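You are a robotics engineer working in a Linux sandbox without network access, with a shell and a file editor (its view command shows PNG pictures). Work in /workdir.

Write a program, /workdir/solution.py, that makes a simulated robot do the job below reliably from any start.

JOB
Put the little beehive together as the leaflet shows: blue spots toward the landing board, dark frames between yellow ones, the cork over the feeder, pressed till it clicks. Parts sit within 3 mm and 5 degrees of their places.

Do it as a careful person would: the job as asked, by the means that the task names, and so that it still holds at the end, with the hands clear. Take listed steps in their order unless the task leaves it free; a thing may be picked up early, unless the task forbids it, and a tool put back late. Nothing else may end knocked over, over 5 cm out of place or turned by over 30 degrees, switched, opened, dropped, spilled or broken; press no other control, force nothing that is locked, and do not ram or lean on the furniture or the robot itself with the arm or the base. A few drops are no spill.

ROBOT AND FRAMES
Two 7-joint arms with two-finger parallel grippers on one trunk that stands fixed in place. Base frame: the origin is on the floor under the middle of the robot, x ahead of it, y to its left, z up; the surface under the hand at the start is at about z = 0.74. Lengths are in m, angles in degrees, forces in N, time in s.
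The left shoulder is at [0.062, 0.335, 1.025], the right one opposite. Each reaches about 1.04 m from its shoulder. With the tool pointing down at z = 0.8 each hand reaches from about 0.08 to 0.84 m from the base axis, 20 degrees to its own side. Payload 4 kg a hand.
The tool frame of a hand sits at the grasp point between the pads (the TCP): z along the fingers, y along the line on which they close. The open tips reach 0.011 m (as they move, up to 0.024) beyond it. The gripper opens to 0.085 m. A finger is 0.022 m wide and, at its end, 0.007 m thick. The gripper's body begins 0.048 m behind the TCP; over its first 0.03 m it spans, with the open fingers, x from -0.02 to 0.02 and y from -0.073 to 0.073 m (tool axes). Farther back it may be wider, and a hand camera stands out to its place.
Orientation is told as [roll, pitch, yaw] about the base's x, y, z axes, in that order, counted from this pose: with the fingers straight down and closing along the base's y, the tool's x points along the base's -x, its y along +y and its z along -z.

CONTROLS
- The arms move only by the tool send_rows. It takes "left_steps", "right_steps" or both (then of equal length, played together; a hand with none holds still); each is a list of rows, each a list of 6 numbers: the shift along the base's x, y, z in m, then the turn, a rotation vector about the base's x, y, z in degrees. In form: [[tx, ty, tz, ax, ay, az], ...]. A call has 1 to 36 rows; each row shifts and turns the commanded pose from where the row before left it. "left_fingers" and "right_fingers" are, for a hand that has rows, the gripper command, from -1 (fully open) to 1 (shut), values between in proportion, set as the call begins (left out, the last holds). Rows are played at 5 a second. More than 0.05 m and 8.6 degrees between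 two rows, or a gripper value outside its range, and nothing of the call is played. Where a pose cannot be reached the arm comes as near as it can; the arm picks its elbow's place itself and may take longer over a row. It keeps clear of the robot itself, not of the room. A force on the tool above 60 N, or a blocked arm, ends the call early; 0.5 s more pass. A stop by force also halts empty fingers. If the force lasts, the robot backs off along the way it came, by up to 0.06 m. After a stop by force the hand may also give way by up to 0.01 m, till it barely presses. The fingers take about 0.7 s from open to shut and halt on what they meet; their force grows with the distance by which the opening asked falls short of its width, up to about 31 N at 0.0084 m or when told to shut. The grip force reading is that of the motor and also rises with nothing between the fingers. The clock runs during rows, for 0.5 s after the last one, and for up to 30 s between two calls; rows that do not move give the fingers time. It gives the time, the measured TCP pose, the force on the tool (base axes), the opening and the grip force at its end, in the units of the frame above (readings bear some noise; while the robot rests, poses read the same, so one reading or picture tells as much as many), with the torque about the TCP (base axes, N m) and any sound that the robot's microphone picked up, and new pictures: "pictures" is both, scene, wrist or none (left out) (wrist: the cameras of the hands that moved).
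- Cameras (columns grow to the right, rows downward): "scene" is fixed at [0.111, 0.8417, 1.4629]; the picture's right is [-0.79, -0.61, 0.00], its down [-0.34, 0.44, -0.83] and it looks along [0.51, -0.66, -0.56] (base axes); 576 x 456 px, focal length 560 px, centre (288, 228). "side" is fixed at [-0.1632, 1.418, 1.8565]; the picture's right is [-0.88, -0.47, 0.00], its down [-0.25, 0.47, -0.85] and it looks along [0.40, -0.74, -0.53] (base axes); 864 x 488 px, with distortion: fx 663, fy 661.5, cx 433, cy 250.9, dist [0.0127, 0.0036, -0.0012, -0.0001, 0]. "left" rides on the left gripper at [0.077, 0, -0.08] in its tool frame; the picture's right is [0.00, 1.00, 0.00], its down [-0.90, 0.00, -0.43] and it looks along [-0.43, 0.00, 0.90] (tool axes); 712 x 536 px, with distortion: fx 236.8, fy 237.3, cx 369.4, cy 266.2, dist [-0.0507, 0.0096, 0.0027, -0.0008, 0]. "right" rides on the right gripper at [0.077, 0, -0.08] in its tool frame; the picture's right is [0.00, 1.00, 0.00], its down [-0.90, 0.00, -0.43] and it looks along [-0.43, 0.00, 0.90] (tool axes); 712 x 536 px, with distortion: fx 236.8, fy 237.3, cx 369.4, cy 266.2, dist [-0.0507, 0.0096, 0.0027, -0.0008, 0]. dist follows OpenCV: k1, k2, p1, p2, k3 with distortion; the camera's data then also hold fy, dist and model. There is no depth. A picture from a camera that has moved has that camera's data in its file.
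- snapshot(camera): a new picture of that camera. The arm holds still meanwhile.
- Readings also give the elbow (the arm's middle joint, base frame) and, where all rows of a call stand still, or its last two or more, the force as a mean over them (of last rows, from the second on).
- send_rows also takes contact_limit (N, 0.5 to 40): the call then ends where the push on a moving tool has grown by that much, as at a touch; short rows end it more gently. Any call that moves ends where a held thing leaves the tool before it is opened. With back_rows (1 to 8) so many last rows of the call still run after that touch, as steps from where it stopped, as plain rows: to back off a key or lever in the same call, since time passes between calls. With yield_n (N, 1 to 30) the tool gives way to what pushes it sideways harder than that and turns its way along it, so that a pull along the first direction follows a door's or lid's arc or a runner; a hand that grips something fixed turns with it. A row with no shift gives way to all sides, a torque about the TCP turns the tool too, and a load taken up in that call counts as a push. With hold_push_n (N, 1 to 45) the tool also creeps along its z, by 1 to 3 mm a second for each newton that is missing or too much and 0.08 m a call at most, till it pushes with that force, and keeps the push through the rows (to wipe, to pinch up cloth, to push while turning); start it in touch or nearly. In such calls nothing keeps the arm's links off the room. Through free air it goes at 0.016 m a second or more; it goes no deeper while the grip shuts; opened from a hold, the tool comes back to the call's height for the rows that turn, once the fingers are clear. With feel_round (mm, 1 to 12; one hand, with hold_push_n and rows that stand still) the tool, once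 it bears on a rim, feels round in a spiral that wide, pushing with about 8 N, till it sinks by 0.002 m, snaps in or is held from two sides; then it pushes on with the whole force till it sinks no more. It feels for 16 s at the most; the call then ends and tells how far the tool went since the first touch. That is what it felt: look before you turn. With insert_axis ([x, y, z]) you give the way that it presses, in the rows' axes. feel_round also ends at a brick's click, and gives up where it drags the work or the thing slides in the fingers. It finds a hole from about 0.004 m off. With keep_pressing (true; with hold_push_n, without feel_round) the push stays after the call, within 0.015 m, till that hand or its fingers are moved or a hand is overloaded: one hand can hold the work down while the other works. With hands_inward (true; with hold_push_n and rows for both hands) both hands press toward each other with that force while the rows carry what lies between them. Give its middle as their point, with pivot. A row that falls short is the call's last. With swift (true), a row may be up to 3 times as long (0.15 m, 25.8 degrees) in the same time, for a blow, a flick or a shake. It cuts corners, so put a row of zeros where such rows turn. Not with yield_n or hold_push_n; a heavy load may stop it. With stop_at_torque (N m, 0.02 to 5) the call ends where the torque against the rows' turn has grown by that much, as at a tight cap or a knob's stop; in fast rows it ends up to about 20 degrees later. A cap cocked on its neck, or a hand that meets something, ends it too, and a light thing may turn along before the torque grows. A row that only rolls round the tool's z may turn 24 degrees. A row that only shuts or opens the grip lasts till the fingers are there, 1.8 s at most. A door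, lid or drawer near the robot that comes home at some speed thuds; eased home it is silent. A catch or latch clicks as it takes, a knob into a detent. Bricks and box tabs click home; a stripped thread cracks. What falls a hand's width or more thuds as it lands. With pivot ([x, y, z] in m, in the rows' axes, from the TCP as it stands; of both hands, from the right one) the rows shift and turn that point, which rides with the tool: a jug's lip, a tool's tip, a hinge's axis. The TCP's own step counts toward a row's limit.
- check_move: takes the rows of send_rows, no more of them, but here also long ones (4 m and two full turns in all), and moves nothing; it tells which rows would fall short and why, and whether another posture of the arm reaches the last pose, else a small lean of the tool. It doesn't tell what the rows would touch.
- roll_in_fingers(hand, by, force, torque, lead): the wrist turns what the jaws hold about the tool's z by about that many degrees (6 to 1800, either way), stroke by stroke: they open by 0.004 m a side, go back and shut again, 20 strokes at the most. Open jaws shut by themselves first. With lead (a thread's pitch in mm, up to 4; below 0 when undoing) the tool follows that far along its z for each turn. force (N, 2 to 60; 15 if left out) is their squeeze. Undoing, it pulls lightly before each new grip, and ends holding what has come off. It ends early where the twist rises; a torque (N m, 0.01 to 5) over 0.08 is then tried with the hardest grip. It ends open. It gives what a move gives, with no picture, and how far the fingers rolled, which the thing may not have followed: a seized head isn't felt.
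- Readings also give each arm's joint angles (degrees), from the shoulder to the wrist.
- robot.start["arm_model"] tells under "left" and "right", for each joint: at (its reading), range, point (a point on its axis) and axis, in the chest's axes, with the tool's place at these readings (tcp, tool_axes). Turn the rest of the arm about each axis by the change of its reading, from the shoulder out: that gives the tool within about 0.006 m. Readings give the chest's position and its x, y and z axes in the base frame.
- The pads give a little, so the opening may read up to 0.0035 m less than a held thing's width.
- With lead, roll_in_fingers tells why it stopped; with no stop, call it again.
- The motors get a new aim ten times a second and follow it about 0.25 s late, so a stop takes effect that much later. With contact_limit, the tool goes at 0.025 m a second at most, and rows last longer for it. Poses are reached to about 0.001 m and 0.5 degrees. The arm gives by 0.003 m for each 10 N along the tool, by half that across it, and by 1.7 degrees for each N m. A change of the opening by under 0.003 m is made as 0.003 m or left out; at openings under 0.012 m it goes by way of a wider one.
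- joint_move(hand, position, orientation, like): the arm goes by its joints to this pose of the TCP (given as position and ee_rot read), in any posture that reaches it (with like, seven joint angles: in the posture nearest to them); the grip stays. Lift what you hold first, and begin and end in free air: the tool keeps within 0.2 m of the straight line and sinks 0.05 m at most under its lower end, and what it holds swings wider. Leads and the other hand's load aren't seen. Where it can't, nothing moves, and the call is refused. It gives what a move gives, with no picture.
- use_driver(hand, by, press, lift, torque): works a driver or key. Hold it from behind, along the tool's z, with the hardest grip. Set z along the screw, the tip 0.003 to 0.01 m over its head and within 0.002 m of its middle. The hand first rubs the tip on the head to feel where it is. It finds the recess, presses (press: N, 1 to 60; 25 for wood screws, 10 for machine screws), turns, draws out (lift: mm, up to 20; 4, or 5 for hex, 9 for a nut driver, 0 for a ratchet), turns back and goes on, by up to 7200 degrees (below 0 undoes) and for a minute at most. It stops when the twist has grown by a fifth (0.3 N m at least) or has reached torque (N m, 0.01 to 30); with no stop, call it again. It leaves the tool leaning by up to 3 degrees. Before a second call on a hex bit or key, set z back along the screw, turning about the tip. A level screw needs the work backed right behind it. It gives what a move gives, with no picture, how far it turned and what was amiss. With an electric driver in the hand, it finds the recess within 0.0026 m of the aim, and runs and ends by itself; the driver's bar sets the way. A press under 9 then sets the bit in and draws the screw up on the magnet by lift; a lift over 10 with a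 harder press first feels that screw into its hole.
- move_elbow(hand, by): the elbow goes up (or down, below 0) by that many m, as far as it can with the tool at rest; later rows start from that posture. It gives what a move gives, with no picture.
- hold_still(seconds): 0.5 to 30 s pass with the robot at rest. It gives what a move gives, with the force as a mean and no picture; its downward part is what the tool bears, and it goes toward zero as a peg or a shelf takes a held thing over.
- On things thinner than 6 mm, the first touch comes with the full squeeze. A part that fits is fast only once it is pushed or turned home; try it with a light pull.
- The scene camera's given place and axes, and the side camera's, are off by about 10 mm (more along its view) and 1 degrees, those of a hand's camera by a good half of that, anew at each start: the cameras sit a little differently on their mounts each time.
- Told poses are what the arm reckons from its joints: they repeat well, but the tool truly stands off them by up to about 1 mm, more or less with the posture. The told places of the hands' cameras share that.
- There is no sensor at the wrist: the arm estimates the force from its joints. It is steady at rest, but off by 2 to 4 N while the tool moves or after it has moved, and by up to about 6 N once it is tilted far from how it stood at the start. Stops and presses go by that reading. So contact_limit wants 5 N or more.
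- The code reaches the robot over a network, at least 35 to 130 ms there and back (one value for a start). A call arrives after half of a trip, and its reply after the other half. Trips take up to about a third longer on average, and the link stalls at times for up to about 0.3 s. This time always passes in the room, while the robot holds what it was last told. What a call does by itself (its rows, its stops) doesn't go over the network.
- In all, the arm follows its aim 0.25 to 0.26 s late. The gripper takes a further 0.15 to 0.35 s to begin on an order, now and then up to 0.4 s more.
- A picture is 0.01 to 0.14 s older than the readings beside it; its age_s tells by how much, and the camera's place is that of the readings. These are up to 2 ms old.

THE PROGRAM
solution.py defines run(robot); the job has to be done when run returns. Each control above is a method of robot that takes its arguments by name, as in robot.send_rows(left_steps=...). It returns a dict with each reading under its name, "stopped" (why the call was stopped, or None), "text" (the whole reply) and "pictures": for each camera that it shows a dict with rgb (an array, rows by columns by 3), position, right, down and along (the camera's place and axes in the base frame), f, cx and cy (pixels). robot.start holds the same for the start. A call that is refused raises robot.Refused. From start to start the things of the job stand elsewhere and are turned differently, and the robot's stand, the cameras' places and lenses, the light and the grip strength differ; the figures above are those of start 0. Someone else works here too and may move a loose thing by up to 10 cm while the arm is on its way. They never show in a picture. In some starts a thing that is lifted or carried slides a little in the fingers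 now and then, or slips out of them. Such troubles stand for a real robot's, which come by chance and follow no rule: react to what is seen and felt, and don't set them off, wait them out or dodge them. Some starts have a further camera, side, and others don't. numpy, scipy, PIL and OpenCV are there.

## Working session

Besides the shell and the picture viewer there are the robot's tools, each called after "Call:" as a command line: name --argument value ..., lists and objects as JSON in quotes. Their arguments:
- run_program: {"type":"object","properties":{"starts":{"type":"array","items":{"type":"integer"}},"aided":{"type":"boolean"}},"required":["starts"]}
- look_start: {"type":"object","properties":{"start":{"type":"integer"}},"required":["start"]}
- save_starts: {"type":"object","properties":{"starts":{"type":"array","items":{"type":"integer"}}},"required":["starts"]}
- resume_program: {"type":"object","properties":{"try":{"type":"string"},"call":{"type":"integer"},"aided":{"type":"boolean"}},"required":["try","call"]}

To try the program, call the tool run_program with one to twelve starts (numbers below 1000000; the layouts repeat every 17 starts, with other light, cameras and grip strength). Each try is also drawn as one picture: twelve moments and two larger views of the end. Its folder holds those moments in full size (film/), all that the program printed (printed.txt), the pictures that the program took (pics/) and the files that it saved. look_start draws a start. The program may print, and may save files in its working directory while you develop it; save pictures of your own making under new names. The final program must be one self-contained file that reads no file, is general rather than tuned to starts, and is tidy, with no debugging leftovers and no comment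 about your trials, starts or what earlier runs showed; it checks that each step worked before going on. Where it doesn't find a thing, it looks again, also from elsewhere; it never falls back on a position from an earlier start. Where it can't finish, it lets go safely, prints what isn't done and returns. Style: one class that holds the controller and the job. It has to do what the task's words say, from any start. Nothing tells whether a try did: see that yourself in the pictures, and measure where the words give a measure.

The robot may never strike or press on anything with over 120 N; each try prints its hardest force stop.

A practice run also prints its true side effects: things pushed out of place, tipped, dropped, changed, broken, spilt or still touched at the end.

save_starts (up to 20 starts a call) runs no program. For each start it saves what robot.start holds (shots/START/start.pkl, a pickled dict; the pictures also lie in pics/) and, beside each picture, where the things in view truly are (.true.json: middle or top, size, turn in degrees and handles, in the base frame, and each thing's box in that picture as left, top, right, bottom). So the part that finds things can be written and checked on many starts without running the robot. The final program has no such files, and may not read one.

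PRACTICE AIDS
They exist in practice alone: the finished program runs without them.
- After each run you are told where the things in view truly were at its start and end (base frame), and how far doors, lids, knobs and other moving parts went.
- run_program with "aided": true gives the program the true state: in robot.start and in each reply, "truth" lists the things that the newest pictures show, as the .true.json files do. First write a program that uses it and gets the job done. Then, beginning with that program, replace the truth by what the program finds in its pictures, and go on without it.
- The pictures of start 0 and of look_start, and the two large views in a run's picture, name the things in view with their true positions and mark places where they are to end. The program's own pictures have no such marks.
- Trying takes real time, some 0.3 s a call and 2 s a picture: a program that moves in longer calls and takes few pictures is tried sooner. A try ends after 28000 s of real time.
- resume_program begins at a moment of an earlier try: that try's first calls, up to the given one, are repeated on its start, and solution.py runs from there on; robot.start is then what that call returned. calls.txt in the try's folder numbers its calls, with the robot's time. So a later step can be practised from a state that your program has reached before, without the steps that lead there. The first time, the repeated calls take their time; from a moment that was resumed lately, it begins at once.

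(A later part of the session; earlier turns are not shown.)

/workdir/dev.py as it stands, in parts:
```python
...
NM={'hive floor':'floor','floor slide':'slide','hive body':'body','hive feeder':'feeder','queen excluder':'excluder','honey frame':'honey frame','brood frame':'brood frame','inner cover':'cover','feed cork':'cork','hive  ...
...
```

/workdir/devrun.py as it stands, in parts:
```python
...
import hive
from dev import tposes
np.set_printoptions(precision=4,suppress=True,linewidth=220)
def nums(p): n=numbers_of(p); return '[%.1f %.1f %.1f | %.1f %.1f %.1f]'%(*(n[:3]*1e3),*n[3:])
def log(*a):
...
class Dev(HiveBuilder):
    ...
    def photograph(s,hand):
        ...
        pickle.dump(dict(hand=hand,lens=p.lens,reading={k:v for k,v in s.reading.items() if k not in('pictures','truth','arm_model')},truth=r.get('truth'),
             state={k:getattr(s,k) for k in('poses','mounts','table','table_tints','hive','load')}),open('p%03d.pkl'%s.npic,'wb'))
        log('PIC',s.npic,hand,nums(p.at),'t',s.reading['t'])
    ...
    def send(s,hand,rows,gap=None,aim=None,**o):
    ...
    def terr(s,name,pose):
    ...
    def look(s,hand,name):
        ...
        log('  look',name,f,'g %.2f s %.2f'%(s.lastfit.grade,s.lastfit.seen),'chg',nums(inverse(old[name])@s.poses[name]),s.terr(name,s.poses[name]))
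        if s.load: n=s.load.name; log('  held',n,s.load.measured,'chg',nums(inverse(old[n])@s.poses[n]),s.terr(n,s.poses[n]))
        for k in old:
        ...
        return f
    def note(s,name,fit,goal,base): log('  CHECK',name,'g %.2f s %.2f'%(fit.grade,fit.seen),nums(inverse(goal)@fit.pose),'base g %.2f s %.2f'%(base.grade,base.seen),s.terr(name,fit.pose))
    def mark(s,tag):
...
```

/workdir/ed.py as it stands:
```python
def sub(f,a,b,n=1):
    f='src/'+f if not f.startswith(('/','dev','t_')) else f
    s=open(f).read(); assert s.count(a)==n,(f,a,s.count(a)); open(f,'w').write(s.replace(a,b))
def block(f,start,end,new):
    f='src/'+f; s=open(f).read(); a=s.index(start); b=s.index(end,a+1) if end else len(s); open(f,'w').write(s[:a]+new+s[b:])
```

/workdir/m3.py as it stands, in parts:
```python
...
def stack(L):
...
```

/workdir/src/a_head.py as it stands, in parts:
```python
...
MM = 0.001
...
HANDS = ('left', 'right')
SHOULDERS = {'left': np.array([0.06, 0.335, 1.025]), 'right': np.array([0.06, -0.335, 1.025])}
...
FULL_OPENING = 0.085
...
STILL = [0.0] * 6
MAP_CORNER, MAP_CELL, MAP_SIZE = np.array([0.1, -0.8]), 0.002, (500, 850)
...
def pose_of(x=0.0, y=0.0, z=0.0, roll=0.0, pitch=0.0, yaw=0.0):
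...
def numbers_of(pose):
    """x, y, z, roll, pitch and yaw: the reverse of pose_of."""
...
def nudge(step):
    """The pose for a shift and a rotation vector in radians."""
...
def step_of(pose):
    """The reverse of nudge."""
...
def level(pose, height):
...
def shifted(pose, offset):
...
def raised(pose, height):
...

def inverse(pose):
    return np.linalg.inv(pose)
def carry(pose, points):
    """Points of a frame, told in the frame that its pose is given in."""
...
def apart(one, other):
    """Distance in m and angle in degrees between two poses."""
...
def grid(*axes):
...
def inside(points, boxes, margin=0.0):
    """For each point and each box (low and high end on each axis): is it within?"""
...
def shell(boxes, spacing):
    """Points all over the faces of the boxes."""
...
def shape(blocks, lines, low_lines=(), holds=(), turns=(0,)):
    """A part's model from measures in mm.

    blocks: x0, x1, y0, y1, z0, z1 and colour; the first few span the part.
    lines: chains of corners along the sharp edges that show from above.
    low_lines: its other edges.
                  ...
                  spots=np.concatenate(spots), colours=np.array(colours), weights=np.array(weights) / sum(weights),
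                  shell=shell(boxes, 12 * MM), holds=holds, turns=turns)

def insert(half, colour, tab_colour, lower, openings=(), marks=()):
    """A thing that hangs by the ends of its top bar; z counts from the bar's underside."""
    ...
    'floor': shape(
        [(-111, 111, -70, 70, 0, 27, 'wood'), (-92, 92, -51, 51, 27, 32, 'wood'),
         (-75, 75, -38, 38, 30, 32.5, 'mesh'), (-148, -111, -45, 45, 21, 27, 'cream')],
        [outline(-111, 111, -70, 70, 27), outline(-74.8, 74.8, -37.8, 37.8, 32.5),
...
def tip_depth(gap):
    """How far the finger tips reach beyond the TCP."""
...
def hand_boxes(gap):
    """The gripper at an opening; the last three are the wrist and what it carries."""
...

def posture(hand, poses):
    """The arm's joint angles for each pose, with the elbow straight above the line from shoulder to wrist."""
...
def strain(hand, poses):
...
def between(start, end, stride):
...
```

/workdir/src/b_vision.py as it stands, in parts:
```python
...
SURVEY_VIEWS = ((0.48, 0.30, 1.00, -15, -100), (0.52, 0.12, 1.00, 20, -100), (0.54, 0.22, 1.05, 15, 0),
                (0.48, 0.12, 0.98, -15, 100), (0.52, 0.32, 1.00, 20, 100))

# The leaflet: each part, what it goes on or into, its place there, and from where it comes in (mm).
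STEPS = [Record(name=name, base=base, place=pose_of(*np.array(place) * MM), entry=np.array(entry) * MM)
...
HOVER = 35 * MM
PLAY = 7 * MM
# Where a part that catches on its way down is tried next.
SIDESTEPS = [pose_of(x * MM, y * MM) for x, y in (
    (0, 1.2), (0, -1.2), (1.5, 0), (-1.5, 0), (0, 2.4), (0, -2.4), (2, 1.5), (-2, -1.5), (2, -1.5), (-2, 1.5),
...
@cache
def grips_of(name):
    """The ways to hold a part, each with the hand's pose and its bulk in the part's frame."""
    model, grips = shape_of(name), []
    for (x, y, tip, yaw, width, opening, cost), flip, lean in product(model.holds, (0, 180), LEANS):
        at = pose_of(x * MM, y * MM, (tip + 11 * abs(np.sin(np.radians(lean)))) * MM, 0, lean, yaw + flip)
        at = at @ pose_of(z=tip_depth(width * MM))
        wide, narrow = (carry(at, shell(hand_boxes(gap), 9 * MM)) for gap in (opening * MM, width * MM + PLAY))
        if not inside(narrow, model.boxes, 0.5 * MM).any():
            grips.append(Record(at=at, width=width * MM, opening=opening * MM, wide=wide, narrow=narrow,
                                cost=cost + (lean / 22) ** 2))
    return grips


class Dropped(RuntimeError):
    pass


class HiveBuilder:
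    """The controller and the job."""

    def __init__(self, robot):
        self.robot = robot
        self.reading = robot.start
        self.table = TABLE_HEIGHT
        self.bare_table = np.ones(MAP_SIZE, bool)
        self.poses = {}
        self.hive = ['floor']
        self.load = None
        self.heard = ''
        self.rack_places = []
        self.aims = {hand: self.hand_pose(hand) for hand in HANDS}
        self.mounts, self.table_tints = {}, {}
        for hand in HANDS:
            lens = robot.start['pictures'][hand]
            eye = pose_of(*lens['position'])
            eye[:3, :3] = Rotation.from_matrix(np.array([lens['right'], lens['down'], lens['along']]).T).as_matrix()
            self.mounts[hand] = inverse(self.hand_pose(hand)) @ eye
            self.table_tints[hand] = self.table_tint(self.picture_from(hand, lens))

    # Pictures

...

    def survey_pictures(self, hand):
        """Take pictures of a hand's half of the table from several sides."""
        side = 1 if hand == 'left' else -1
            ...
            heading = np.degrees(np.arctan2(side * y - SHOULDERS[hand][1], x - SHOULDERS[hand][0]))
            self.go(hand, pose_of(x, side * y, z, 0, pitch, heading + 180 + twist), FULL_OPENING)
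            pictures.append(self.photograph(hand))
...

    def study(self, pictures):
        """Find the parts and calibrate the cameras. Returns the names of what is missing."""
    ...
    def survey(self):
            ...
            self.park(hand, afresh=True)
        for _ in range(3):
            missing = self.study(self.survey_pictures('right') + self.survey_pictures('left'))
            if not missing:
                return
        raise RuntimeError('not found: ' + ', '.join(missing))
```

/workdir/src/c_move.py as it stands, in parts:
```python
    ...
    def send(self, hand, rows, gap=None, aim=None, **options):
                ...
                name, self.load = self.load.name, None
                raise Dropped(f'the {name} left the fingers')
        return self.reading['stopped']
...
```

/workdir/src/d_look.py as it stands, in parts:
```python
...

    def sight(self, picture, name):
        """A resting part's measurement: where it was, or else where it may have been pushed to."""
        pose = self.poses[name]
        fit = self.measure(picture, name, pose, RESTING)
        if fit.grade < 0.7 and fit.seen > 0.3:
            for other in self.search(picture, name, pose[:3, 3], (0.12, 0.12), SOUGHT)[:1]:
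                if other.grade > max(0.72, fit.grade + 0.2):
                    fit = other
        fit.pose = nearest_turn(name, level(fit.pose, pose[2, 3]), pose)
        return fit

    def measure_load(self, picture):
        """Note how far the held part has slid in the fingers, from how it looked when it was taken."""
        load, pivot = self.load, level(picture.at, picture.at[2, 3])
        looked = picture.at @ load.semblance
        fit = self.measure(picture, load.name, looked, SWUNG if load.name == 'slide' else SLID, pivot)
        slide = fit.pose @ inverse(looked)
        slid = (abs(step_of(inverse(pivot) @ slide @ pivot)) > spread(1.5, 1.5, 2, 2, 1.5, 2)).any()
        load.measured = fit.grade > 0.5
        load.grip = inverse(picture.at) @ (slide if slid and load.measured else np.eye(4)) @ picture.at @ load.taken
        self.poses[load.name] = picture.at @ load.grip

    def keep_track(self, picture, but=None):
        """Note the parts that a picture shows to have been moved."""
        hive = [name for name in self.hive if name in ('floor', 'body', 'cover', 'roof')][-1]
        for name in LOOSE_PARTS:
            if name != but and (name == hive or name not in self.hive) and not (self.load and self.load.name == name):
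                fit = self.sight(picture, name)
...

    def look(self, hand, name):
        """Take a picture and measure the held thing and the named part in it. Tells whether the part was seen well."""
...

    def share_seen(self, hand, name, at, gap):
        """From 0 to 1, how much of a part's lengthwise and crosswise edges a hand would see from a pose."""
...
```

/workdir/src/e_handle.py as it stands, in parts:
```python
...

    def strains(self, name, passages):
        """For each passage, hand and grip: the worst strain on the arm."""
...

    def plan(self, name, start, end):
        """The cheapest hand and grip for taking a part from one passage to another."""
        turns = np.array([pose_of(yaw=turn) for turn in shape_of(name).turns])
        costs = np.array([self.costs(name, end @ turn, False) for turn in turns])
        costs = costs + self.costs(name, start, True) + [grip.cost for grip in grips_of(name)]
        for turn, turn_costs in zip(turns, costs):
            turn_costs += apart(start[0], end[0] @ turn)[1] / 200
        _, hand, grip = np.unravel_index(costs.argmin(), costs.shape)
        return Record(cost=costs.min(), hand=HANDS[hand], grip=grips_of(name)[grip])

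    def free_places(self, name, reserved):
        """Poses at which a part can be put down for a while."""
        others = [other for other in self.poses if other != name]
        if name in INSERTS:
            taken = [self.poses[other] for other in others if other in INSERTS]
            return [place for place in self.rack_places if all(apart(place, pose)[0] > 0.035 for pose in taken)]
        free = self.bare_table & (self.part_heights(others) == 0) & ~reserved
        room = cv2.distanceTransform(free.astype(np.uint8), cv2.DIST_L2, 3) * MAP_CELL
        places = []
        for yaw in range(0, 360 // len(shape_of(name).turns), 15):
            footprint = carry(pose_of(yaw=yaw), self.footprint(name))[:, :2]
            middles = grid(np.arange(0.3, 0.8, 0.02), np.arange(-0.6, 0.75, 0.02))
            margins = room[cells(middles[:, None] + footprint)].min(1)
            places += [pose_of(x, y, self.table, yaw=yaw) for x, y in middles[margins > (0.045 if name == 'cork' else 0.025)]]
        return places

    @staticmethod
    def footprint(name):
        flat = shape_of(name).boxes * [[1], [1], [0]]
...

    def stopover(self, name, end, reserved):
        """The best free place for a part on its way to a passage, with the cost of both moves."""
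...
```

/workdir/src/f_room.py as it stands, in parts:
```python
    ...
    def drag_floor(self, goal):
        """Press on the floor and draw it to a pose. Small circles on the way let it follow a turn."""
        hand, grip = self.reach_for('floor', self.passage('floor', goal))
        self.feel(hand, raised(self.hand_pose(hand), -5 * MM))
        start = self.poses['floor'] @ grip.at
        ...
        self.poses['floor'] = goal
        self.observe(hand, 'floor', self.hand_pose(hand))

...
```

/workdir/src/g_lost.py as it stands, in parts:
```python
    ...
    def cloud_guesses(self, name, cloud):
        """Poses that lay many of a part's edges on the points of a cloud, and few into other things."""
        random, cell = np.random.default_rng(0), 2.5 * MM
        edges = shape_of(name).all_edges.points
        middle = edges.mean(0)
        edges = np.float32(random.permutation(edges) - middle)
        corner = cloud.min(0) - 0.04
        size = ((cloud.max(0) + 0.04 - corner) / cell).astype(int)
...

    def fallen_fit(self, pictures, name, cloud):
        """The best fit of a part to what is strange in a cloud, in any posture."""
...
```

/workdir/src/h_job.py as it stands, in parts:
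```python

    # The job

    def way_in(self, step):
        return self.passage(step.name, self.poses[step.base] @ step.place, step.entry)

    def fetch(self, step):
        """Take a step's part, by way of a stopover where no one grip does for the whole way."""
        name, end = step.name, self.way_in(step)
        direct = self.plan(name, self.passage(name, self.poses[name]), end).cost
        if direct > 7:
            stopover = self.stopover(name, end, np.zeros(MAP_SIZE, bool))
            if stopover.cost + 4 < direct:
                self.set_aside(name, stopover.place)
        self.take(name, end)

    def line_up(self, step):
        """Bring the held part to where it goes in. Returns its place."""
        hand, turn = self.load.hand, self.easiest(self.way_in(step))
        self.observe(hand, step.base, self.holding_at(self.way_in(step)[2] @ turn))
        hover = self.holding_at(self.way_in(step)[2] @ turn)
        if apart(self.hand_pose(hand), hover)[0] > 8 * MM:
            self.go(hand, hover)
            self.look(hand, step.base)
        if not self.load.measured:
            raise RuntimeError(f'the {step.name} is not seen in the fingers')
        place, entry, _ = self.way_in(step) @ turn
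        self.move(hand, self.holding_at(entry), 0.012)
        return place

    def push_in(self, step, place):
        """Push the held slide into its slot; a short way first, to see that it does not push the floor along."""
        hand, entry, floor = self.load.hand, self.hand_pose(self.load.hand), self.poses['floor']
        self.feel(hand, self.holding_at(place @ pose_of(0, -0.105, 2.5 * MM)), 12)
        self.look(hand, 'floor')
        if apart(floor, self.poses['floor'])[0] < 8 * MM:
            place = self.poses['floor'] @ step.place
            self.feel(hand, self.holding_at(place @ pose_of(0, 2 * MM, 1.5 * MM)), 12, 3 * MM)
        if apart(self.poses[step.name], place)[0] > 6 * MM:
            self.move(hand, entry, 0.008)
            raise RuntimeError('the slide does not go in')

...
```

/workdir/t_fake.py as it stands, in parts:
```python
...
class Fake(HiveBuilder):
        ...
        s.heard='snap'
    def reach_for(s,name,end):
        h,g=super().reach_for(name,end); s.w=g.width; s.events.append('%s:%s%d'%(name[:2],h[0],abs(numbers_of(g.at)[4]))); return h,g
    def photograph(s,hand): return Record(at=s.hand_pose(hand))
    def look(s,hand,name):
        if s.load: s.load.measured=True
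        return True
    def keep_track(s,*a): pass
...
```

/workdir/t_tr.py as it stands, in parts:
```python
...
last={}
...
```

View /workdir/pics/m.png

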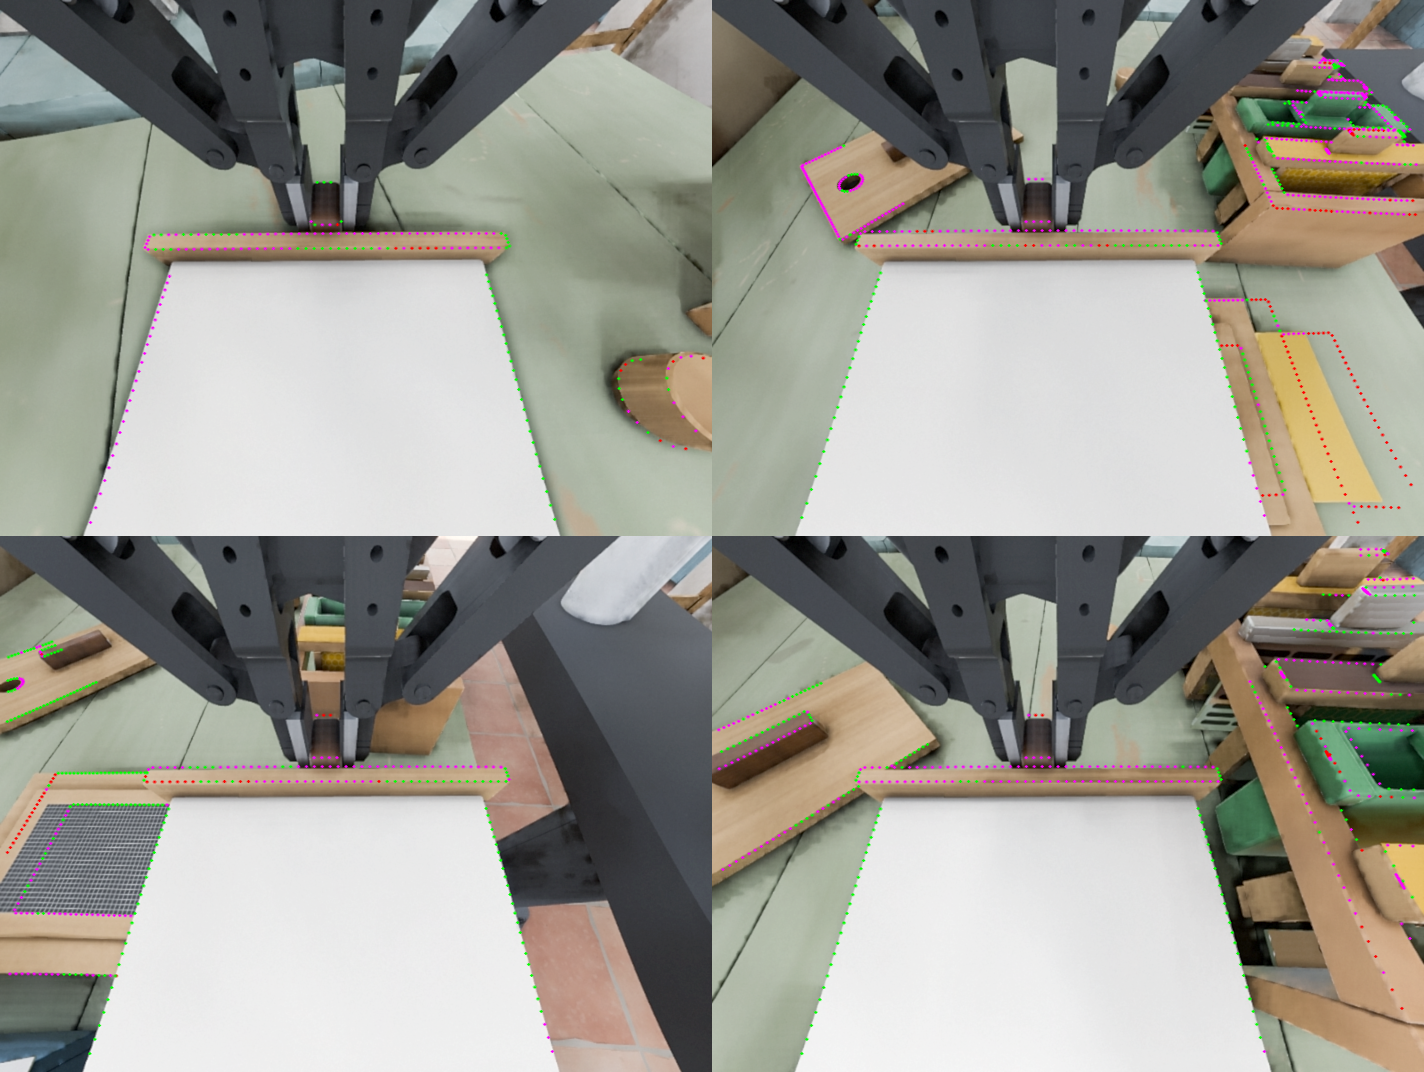

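```bash
cd /workdir; grep "look floor\|SITE\|^PIC 1[5-9]\|MOVED" runs/023_start37/log.txt | cut -c1-150; python t_tr.py 023_start37 "hive floor"
```

```text
SITE [574.4 99.3 739.7 | 0.0 0.0 4.1] False ['slide', 'cover']
SITE [574.4 99.3 739.7 | 0.0 0.0 4.1] False ['cover']
PIC 15 right [777.8 -113.7 816.6 | 0.0 14.0 -151.2] t 119.8
PIC 16 right [777.6 -113.8 781.6 | 0.0 14.1 -151.2] t 126.1
PIC 17 right [776.3 -143.8 795.3 | 0.0 14.0 -135.2] t 129.4
SITE [574.4 99.3 739.7 | 0.0 0.0 4.1] False []
PIC 18 left [689.6 83.1 831.7 | 0.1 -0.1 -175.6] t 146.1
  look floor True g 1.00 s 0.57 chg [-0.2 0.1 0.0 | 0.0 0.0 0.0] err [-1.2 0.2 -0.3 | 0.0 0.0 0.1]
PIC 19 left [570.4 99.7 821.8 | 0.1 0.0 -176.0] t 161.9
  look floor True g 0.76 s 0.54 chg [-7.1 -3.4 0.0 | 0.0 0.0 -0.7] err [-18.9 0.4 -0.3 | 0.0 0.0 0.4]
SITE [567.6 95.4 739.7 | 0.0 0.0 3.4] True []
  look floor False g 0.33 s 0.32 chg [0.0 0.0 0.0 | 0.0 0.0 -0.0] err [-18.9 0.4 -0.3 | 0.0 0.0 0.4]
  look floor False g 0.91 s 0.34 chg [0.0 0.0 0.0 | 0.0 0.0 -0.0] err [-18.9 0.4 -0.3 | 0.0 0.0 0.4]
  look floor False g 0.00 s 0.00 chg [0.0 0.0 0.0 | 0.0 0.0 -0.0] err [-18.9 0.4 -0.3 | 0.0 0.0 0.4]
001 hive floor [677.  83. 756.   4.   0.]
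019 hive floor [568.  95. 756.   3.   0.]
```

```bash
cd /workdir; python - <<'E'
from ed import *
f='a_head.py'
sub(f,'''def inverse(pose):''','''def backed(pose, distance):
    """A hand's pose, drawn back along its fingers."""
    return pose @ pose_of(z=distance)


def tilt(pose):
    return np.degrees(np.arccos(np.clip(pose[2, 2], -1, 1)))


def inverse(pose):''')
sub(f,"""[(-111, 111, -70, 70, 0, 27, 'wood'), (-92, 92, -51, 51, 27, 32, 'wood'),
         (-75, 75, -38, 38, 30, 32.5, 'mesh'), (-148, -111, -45, 45, 21, 27, 'cream')],""",
"""[(-111, 111, -70, 70, 14, 27, 'wood'), (-92, 92, -51, 51, 27, 32, 'wood'),
         (-75, 75, -38, 38, 30, 32.5, 'mesh'), (-148, -111, -45, 45, 21, 27, 'cream'),
         (-111, -78, -70, 70, 0, 15, None), (78, 111, -70, 70, 0, 15, None), (-78, 78, 58, 70, 0, 15, None)],""")
sub(f,"shell=shell(boxes, 12 * MM), holds=holds, turns=turns)","shell=shell(boxes, 12 * MM), middle=(boxes[..., 0].min(0) + boxes[..., 1].max(0)) / 2,\n                  holds=holds, turns=turns)")
sub(f,"    blocks: x0, x1, y0, y1, z0, z1 and colour; the first few span the part.\n","    blocks: x0, x1, y0, y1, z0, z1 and the colour from above.\n")
sub(f,'''def posture(hand, poses):''','''@cache
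def hand_shell(gap):
    return shell(hand_boxes(gap), 9 * MM)


def posture(hand, poses):''')
f='b_vision.py'
block(f,"@cache\ndef grips_of","class HiveBuilder",'''@cache
def grips_of(name):
    """The ways to hold an upright part, each with the hand's pose in the part's frame."""
    model, grips = shape_of(name), []
    for (x, y, tip, yaw, width, opening, cost), flip, lean in product(model.holds, (0, 180), LEANS):
        at = pose_of(x * MM, y * MM, (tip + 11 * abs(np.sin(np.radians(lean)))) * MM, 0, lean, yaw + flip)
        at = backed(at, tip_depth(width * MM))
        if not inside(carry(at, hand_shell(width * MM + PLAY)), model.boxes, 0.5 * MM).any():
            grips.append(Record(at=at, width=width * MM, opening=opening * MM, cost=cost + (lean / 22) ** 2))
    return grips


def spare_grips(name, pose):
    """The ways to hold a part that lies askew: across any of its blocks, from any side that is up."""
    model, grips = shape_of(name), []
    skin = shell(model.boxes, 2.5 * MM)
    for box, across, angle in product(model.boxes, range(3), range(0, 360, 15)):
        width = np.ptp(box[across])
        frame = pose_of(*box.mean(1)) @ (pose_of(yaw=90), np.eye(4), pose_of(roll=90))[across] @ pose_of(pitch=angle)
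        if not 3 * MM < width < FULL_OPENING - 6 * MM or tilt(pose @ frame) > 62:
            continue
        x, y, z = carry(inverse(frame), skin).T
        touched = inside(skin, box[None], 1e-6)[:, 0] & (y > width / 2 - 1e-6)
        for along in np.linspace(x[touched].min(), x[touched].max(), 9)[1:-1]:
            between_pads = abs(x - along) < 11 * MM
            for tip in z[touched & between_pads].max() - np.array([8, 10, 12, 14, 20, 27]) * MM:
                covered = between_pads & (z > tip - MM)
                area = (touched & covered & (z > tip)).sum()
                at = frame @ pose_of(along, 0, tip + tip_depth(width))
                if (area >= 8 and abs(y[covered]).max() < width / 2 + MM
                        and not inside(carry(inverse(at), skin[::3]), hand_boxes(width + 4 * MM)[:-3], 0.5 * MM).any()):
                    cost = 25 / area + np.linalg.norm(at[:3, 3] - model.middle) / 0.05
                    grips += [Record(at=at @ pose_of(yaw=flip), width=width, cost=cost,
                                     opening=min(width + 16 * MM, FULL_OPENING)) for flip in (0, 180)]
    return grips


class Trouble(Exception):
    """A step went wrong. If a part is named, it is no longer known how that lies."""

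    def __init__(self, message, part=None):
        super().__init__(message)
        self.part = part


''')
sub(f,"        self.load = None\n","        self.load = None\n        self.strays = []\n        self.random = np.random.default_rng(0)\n")
sub(f,"raise RuntimeError('not found: '","raise Trouble('not found: '")
sub(f,'''    def survey_pictures(self, hand):
        """Take pictures of a hand's half of the table from several sides."""''','''    def survey_pictures(self, hand, offset):
        """Take pictures of a hand's half of the table from several sides."""''')
sub(f,"self.go(hand, pose_of(x, side * y, z, 0, pitch, heading + 180 + twist), FULL_OPENING)","self.go(hand, shifted(pose_of(x, side * y, z, 0, pitch, heading + 180 + twist), offset), FULL_OPENING)")
sub(f,"""        for _ in range(3):
            missing = self.study(self.survey_pictures('right') + self.survey_pictures('left'))""","""        for offset in SURVEY_OFFSETS:
            missing = self.study(self.survey_pictures('right', offset) + self.survey_pictures('left', offset))""")
sub(f,"(0.52, 0.32, 1.00, 20, 100))\n","(0.52, 0.32, 1.00, 20, 100))\nSURVEY_OFFSETS = ((0, 0, 0), (-0.05, 0, -0.03), (0, -0.05, -0.02), (0, 0.05, 0), (-0.03, 0, 0.02))\n")
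f='c_move.py'
sub(f,"raise Dropped(f'the {name} left the fingers')","raise Trouble(f'the {name} left the fingers', name)")
s=open('src/'+f).read().replace('RuntimeError','Trouble'); open('src/'+f,'w').write(s)

f='d_look.py'
block(f,"    def sight(","    def keep_track",'''    def sight(self, picture, name):
        """A resting part's measurement: where it was, or else where it may have been pushed to."""
        pose = self.poses[name]
        fit = self.measure(picture, name, pose, RESTING)
        if fit.grade < 0.86 and fit.seen > 0.25:
            for other in self.search(picture, name, pose[:3, 3], (0.12, 0.12), SOUGHT)[:1]:
                if other.grade > max(0.72, fit.grade + 0.13):
                    fit = other
        fit.pose = nearest_turn(name, level(fit.pose, pose[2, 3]), pose)
        return fit

    def measure_load(self, picture):
        """Note how far the held part has slid in the fingers, from how it looked when it was taken."""
        load, pivot = self.load, level(picture.at, picture.at[2, 3])
        looked = picture.at @ load.semblance
        fit = self.measure(picture, load.name, looked, SWUNG if load.name == 'slide' else SLID, pivot)
        slide = fit.pose @ inverse(looked)
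        _, _, rise, _, swing, _ = step_of(inverse(pivot) @ slide @ pivot)
        slid = fit.grade > 0.5 and (rise < -2 * MM or abs(swing) > np.radians(1.5))
        self.poses[load.name] = (slide if slid else np.eye(4)) @ picture.at @ load.taken
        load.grip = inverse(picture.at) @ self.poses[load.name]

    def anchor(self):
        """The part of the hive that shows best."""
        return [name for name in self.hive if name in ('floor', *HIDING_PARTS)][-1]

''')
block(f,"        hive = [name for","    def look(",'''        skipped = {but, self.load and self.load.name, *self.strays, *self.hive}
        for name in [name for name in LOOSE_PARTS if name not in skipped] + [self.anchor()] * (but not in self.hive):
            fit = self.sight(picture, name)
            if fit.grade > 0.8 and fit.seen > 0.5 and apart(fit.pose, self.poses[name])[0] > 8 * MM:
                self.relocate(name, fit.pose)

''')
block(f,"    def share_seen(",None,'''    def would_see(self, hand, at, gap, points):
        """Which points a hand's camera would see from a pose."""
        view = Record(at=at, eye=at @ self.mounts[hand], gap=gap, lens=self.robot.start['pictures'][hand])
        return self.in_view(view, points, {**self.poses, **({self.load.name: at @ self.load.grip} if self.load else {})})

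    def share_seen(self, hand, name, at, gap):
        """From 0 to 1, how much of a part's lengthwise and crosswise edges a hand would see from a pose."""
        edges = shape_of(name).edges
        seen = self.would_see(hand, at, gap, carry(self.poses[name], edges.points))
        return (seen.mean() + min(seen[edges.lengthwise].mean(), seen[~edges.lengthwise].mean())) / 2

    def vantages(self, hand, names, near, gap):
        """Poses of a hand, turned like the given one, from which some parts are seen well: the best, then others."""
        ground, bulk = self.ground([self.load.name] if self.load else [], BERTH) + BERTH, self.bulk(hand, gap)
        points = carry(self.poses[names[0]], shape_of(names[0]).edges.points)
        poses = [shifted(near, offset) for offset in grid(*[np.linspace(-0.24, 0.24, 11)] * 2, (0, 0.04, 0.08, 0.13, 0.19))]
        rated = []
        for at, effort in zip(poses, strain(hand, poses)):
            if np.isfinite(effort) and self.clear([at], bulk, ground):
                shares = np.array([self.share_seen(hand, name, at, gap) for name in names])
                distance = np.linalg.norm(points - (at @ self.mounts[hand])[:3, 3], axis=1).mean()
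                worth = (5 * shares + 14 * np.minimum(shares, 0.55)).sum()
                rated.append((distance / 0.12 + apart(at, near)[0] / 0.15 + 0.2 * effort - worth, at))
        chosen = []
        for _, at in sorted(rated, key=lambda entry: entry[0]):
            if all(apart(at, other)[0] > 0.07 for other in chosen):
                chosen.append(at)
        return chosen[:3]

    def observe(self, hand, name, near, gap=None):
        """Measure a part from a pose of the hand if that has a good view, and else from places near it."""
        def places():
            if self.share_seen(hand, name, near, gap or self.gap(hand)) > 0.5:
                yield near
            yield from self.vantages(hand, [name], near, gap or self.gap(hand))

        for at in places():
            self.go(hand, at, gap)
            if self.look(hand, name):
                return
        raise Trouble(f'the {name} is not where it was', name)
''')

f='e_handle.py'
block(f,"    def strains(","    def plan(",'''    def way_out(self, name):
        """The passage by which a part is taken: up, but first out from under other things."""
        pose, reach = self.poses[name], 0.15 if name == 'slide' else 0.03 if name in INSERTS else 0
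        ground = self.table + self.part_heights(set(self.poses) - {name}, -2 * MM) - 6 * MM
        for distance, bearing in product(np.arange(0, reach, 3 * MM), np.arange(0, 360, 22.5)):
            direction = (level(pose, 0) @ pose_of(yaw=bearing))[:3, 0]
            if self.clear([shifted(pose, distance * direction)], shape_of(name).shell, ground):
                return self.passage(name, pose, (distance + 6 * MM * (distance > 0)) * direction @ pose[:3, :3])
        return self.passage(name, pose)

    @staticmethod
    def strains(grips, passages):
        """For each passage, hand and grip: the worst strain on the arm."""
        poses = passages[:, :, None] @ np.array([grip.at for grip in grips])
        return np.stack([strain(hand, poses).reshape(poses.shape[:3]).max(1) for hand in HANDS], 1)

    def costs(self, name, grips, passage, taking):
        """For each hand and grip: the cost of taking or leaving a part by a passage; infinite if it can't be done."""
        tight, roomy = self.ground([name], -1.5 * MM), self.ground([name], 5 * MM)
        costs = self.strains(grips, passage[None])[0]
        for k in np.flatnonzero(np.isfinite(costs).any(0)):
            poses = [*passage @ grips[k].at, backed(passage[0] @ grips[k].at, HOVER)]
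            bulk = hand_shell(grips[k].opening if taking else grips[k].width + PLAY)
            costs[:, k] += np.inf if not self.clear(poses, bulk, tight) else 0 if self.clear(poses, bulk, roomy) else 2
        return costs

''')
block(f,"    def plan(","    @staticmethod\n    def footprint",'''    def plan(self, name, start, end):
        """The cheapest hand and grip for taking a part from one passage to another."""
        grips, turns = grips_of(name), [pose_of(yaw=turn) for turn in shape_of(name).turns]
        costs = np.array([self.costs(name, grips, end @ turn, False) + apart(start[0], end[0] @ turn)[1] / 200
                          for turn in turns])
        costs = costs + self.costs(name, grips, start, True) + [grip.cost for grip in grips]
        _, hand, grip = np.unravel_index(costs.argmin(), costs.shape)
        return Record(cost=costs.min(), hand=HANDS[hand], grip=grips[grip])

    def rack_vacancies(self, name):
        taken = [pose[:3, 3] for other, pose in self.poses.items() if other != name and other != 'rack']
        return [place for place in self.rack_places if np.linalg.norm(taken - place[:3, 3], axis=1).min() > 0.035]

    def free_places(self, name, margin, reserved=False):
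        """Poses on the table at which a part would stand clear of the others."""
        room = self.distances(~self.bare_table | (self.part_heights(set(self.poses) - {name}) > 0) | reserved)
        middles, places = grid(np.arange(0.3, 0.8, 0.02), np.arange(-0.6, 0.75, 0.02)), []
        for yaw in range(0, 360 // len(shape_of(name).turns), 15):
            footprint = carry(pose_of(yaw=yaw), self.footprint(name))[:, :2]
            margins = room[cells(middles[:, None] + footprint)].min(1)
            places += [pose_of(x, y, self.table, yaw=yaw) for x, y in middles[margins > margin]]
        return places

''')
block(f,"    def stopover(",None,'''    def stopover(self, name, end, reserved=False):
        """The best free place for a part on its way to a passage, with the cost of both moves."""
        start, grips = self.way_out(name), grips_of(name)
        places = (self.rack_vacancies(name) if name in INSERTS
                  else self.free_places(name, 0.045 if name == 'cork' else 0.025, reserved))
        if not places:
            return Record(cost=np.inf)
        there = self.strains(grips, np.array([[place, raised(place, 0.08)] for place in places]))
        there += [grip.cost for grip in grips]
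        ends = self.strains(grips, np.array([end @ pose_of(yaw=turn) for turn in shape_of(name).turns])).min(0)
        ways = np.array([apart(place, start[0])[0] / 0.2 for place in places])
        rough = (there + self.strains(grips, start[None])).min((1, 2)) + (there + ends).min((1, 2)) + ways
        options = []
        for k in np.argsort(rough)[:6]:
            passage = self.passage(name, places[k])
            cost = self.plan(name, start, passage).cost + self.plan(name, passage, end).cost + ways[k]
            options.append(Record(cost=cost, place=places[k]))
        return min(options, key=lambda option: option.cost)

    # Taking and leaving

    def aim_for(self, name, end):
        """Bring the open fingers over a part, for a grip that also serves at the end of its way."""
        for _ in range(3):
            expected = self.poses[name]
            plan = self.plan(name, self.way_out(name), end)
            if np.isinf(plan.cost):
                raise Trouble(f'there is no grip for the {name}', name)
            hand, grip = plan.hand, plan.grip
            self.observe(hand, name, backed(expected @ grip.at, HOVER), grip.opening)
            hover = backed(self.poses[name] @ grip.at, HOVER)
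            if apart(expected, self.poses[name])[0] < 0.012 and apart(self.hand_pose(hand), hover)[0] > 0.012:
                self.go(hand, hover)
                self.look(hand, name)
            if apart(expected, self.poses[name])[0] < 0.012:
                return hand, grip
        raise Trouble(f'the {name} does not stay put', name)

    def reach_for(self, name, hand, grip):
        """Bring the open fingers down onto a part."""
        goal = self.poses[name] @ grip.at
        self.move(hand, backed(goal, HOVER - 0.01), 0.012)
        self.feel(hand, goal)
        if apart(self.hand_pose(hand), goal)[0] > 3 * MM:
            self.move(hand, backed(goal, HOVER))
            raise Trouble(f'the fingers met something at the {name}', name)

    def lift(self, name, hand, grip):
        """Grip a part from where the hand hovers, and draw it out into the free air."""
        self.reach_for(name, hand, grip)
        self.fingers(hand, 0)
        if abs(self.gap(hand) - grip.width) > 4 * MM or self.gap(hand) < 2 * MM:
            self.fingers(hand, grip.opening)
            self.move(hand, backed(self.hand_pose(hand), HOVER))
            raise Trouble(f'the fingers missed the {name}', name)
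        picture, taken = self.photograph(hand), inverse(grip.at)
        semblance = inverse(picture.at) @ self.measure(picture, name, picture.at @ taken, TAKEN, picture.at).pose
        self.load = Record(name=name, hand=hand, width=self.gap(hand), taken=taken, grip=taken, semblance=semblance)
        start, freed, above = self.way_out(name) @ grip.at
        if apart(start, freed)[0] > MM:
            self.move(hand, freed, 0.005)
        self.move(hand, above, 0.012)

    def take(self, name, end):
        self.lift(name, *self.aim_for(name, end))

    def holding_at(self, pose):
        """The hand's pose that puts the held part at a pose."""
        return pose @ inverse(self.load.grip)

    def held_grip(self):
        return Record(at=inverse(self.load.grip), width=round(self.load.width, 3))

    def easiest(self, passage):
        """Of the turns that leave the held part looking the same, the best for a passage."""
        name, hand = self.load.name, self.load.hand

        def cost(turn):
            swing = apart(self.hand_pose(hand), self.holding_at(passage[0] @ turn))[1]
            return min(self.costs(name, [self.held_grip()], passage @ turn, False)[HANDS.index(hand), 0], 99) + swing / 200

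        return min((pose_of(yaw=turn) for turn in shape_of(name).turns), key=cost)

    def lower(self, place):
        """Lower the held part, stepping aside where it catches. Returns how far above a place it comes to rest."""
        hand, aim, lowest = self.load.hand, place, np.inf
        while True:
            self.feel(hand, self.holding_at(raised(aim, -3 * MM)), 5, 1.25 * MM)
            high = self.poses[self.load.name][2, 3] - place[2, 3]
            if high < lowest - 4 * MM:
                lowest, trials = high, [aim @ sidestep for sidestep in SIDESTEPS]
            if high < 2.8 * MM or not trials:
                return high
            aim = trials.pop(0)
            self.move(hand, self.holding_at(raised(aim, high + 2.5 * MM)))

    def release(self, place):
        load, self.load = self.load, None
        self.poses[load.name] = place
        self.fingers(load.hand, load.width + PLAY)
        self.move(load.hand, backed(self.hand_pose(load.hand), HOVER), 0.012)

    def put_down(self, place):
        """Leave the held part at a free place: in the rack, or on the table."""
        name, hand = self.load.name, self.load.hand
        self.go(hand, self.holding_at(self.passage(name, place)[2]))
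        self.look(hand, 'rack')
        above = self.holding_at(self.passage(name, place)[2])
        if apart(above, self.hand_pose(hand))[0] > 2 * MM:
            self.move(hand, above, 0.012)
        if any(apart(place, slot)[0] < MM for slot in self.rack_places):
            high = self.lower(place)
        else:
            self.feel(hand, self.holding_at(raised(place, -6 * MM)), 5, 1.5 * MM)
            high = self.poses[name][2, 3] - place[2, 3]
        if high > 12 * MM:
            self.move(hand, above, 0.012)
            raise Trouble(f'the place for the {name} is not free')
        self.release(place)

    def set_aside(self, name, place):
        self.take(name, self.passage(name, place))
        self.put_down(place @ self.easiest(self.passage(name, place)))
''')
f='f_room.py'
sub(f,"        hand, grip = self.reach_for('floor', self.passage('floor', goal))\n","        hand, grip = self.aim_for('floor', self.passage('floor', goal))\n        self.reach_for('floor', hand, grip)\n")
sub(f,"self.observe(hand, 'floor', self.hand_pose(hand))","self.observe(hand, 'floor', raised(self.hand_pose(hand), 0.07))")
s=open('src/'+f).read().replace('RuntimeError','Trouble'); open('src/'+f,'w').write(s)

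f='g_lost.py'
sub(f,"        random, cell = np.random.default_rng(0), 2.5 * MM\n        edges = shape_of(name).all_edges.points\n        middle = edges.mean(0)\n        edges = np.float32(random.permutation(edges) - middle)\n",
"        random, cell, middle = self.random, 2.5 * MM, shape_of(name).middle\n        edges = np.float32(random.permutation(shape_of(name).all_edges.points) - middle)\n")
block(f,"    def fallen_fit(",None,'''    def fallen_fits(self, pictures, name, guesses):
        """Fits of a part that may lie any way up, the most convincing first."""
        fits = [self.refine(pictures, name, guess, guess @ pose_of(*shape_of(name).middle), FALLEN) for guess in guesses]
        return sorted(fits, key=lambda fit: (0.45 - fit.met) * fit.seen)

    def ring(self, spot, lowest, radius, count):
        """Pictures of a spot from a level circle above it."""
        ground, bulk = self.ground(margin=BERTH) + BERTH, hand_shell(FULL_OPENING)
        around = spot + grid(*[np.linspace(-0.1, 0.1, 5)] * 2, [0])
        offsets = [radius * np.array([np.cos(angle), np.sin(angle), 0]) for angle in np.arange(count) * 2 * np.pi / count]
        options = []
        for hand, yaw, inward, rise in product(HANDS, range(0, 360, 20), (0, 0.05, 0.1, 0.15), (0, 0.035, 0.07)):
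            way = SHOULDERS[hand][:2] - spot[:2]
            eye = np.r_[spot[:2] + inward * way / np.linalg.norm(way), lowest + rise]
            at = shifted(pose_of(yaw=yaw), eye - (pose_of(yaw=yaw) @ self.mounts[hand])[:3, 3])
            poses = [shifted(at, offset) for offset in offsets]
            cost = strain(hand, poses).max() / 2 + (inward + rise) / 0.03 + apart(self.hand_pose(hand), at)[0]
            if np.isfinite(cost) and self.clear(poses, bulk, ground):
                options.append((cost - 4 * self.would_see(hand, at, FULL_OPENING, around).mean(), hand, poses))
        _, hand, poses = min(options, key=lambda option: option[0], default=(0, None, []))
        pictures = []
        for at in poses:
            self.go(hand, at, FULL_OPENING)
            pictures.append(self.photograph(hand))
        return pictures

    def comb(self, name, spot, last):
        """Look for a part around a spot, and then closely at what may be it. Returns its pose, if it is there."""
        near = np.linalg.norm(grid(*map(np.arange, MAP_SIZE)) - np.ravel(cells(spot)), axis=1) < 0.15 / MAP_CELL
        tallest = self.part_heights(self.poses).ravel()[near].max()
        pictures = self.ring(np.r_[spot[:2], self.table + tallest], self.table + max(tallest + 0.225, 0.28), 0.055, 8)
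        if not pictures:
            return None
        for picture in pictures[::3]:
            self.keep_track(picture)
        self.measure_base(pictures[::2], self.anchor())
        cloud = self.edge_cloud(pictures)
        cloud = cloud[~self.within_parts(cloud, 4.5 * MM) & self.bare_table[cells(cloud)]]
        for _ in range(3):
            guesses = self.cloud_guesses(name, cloud) if len(cloud) > 30 else []
            fits = self.fallen_fits(pictures[::3], name, guesses + [last])
            if fits[0].met > 0.5 and fits[0].seen > 0.15:
                top = carry(fits[0].pose, shape_of(name).shell)[:, 2].max()
                close = self.ring(carry(fits[0].pose, shape_of(name).middle), top + 0.15, 0.06, 4) + pictures[::4]
                shaken = [fits[0].pose @ nudge(self.random.normal(size=6) * spread(3, 3, 3, 4, 4, 4)) for _ in range(8)]
                fits = self.fallen_fits(close, name, [fit.pose for fit in fits[:6]] + shaken)
                best = self.fallen_fits(close, name, [fit.pose for fit in fits[:2]])[0]
                self.note_fit(name, best)
                if best.met > 0.5:
                    return self.facing(name, best.pose, last, pictures)
            if not guesses:
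                return None
            cloud = cloud[~inside(carry(inverse(guesses[0]), cloud), shape_of(name).boxes, 0.012).any(1)]
        return None

    def note_fit(self, *a):
        pass

    def facing(self, name, pose, last, pictures):
        """A pose that edges alone gave, turned as it should be about the part's own axis."""
        if name == 'cork' and tilt(pose) > 4:
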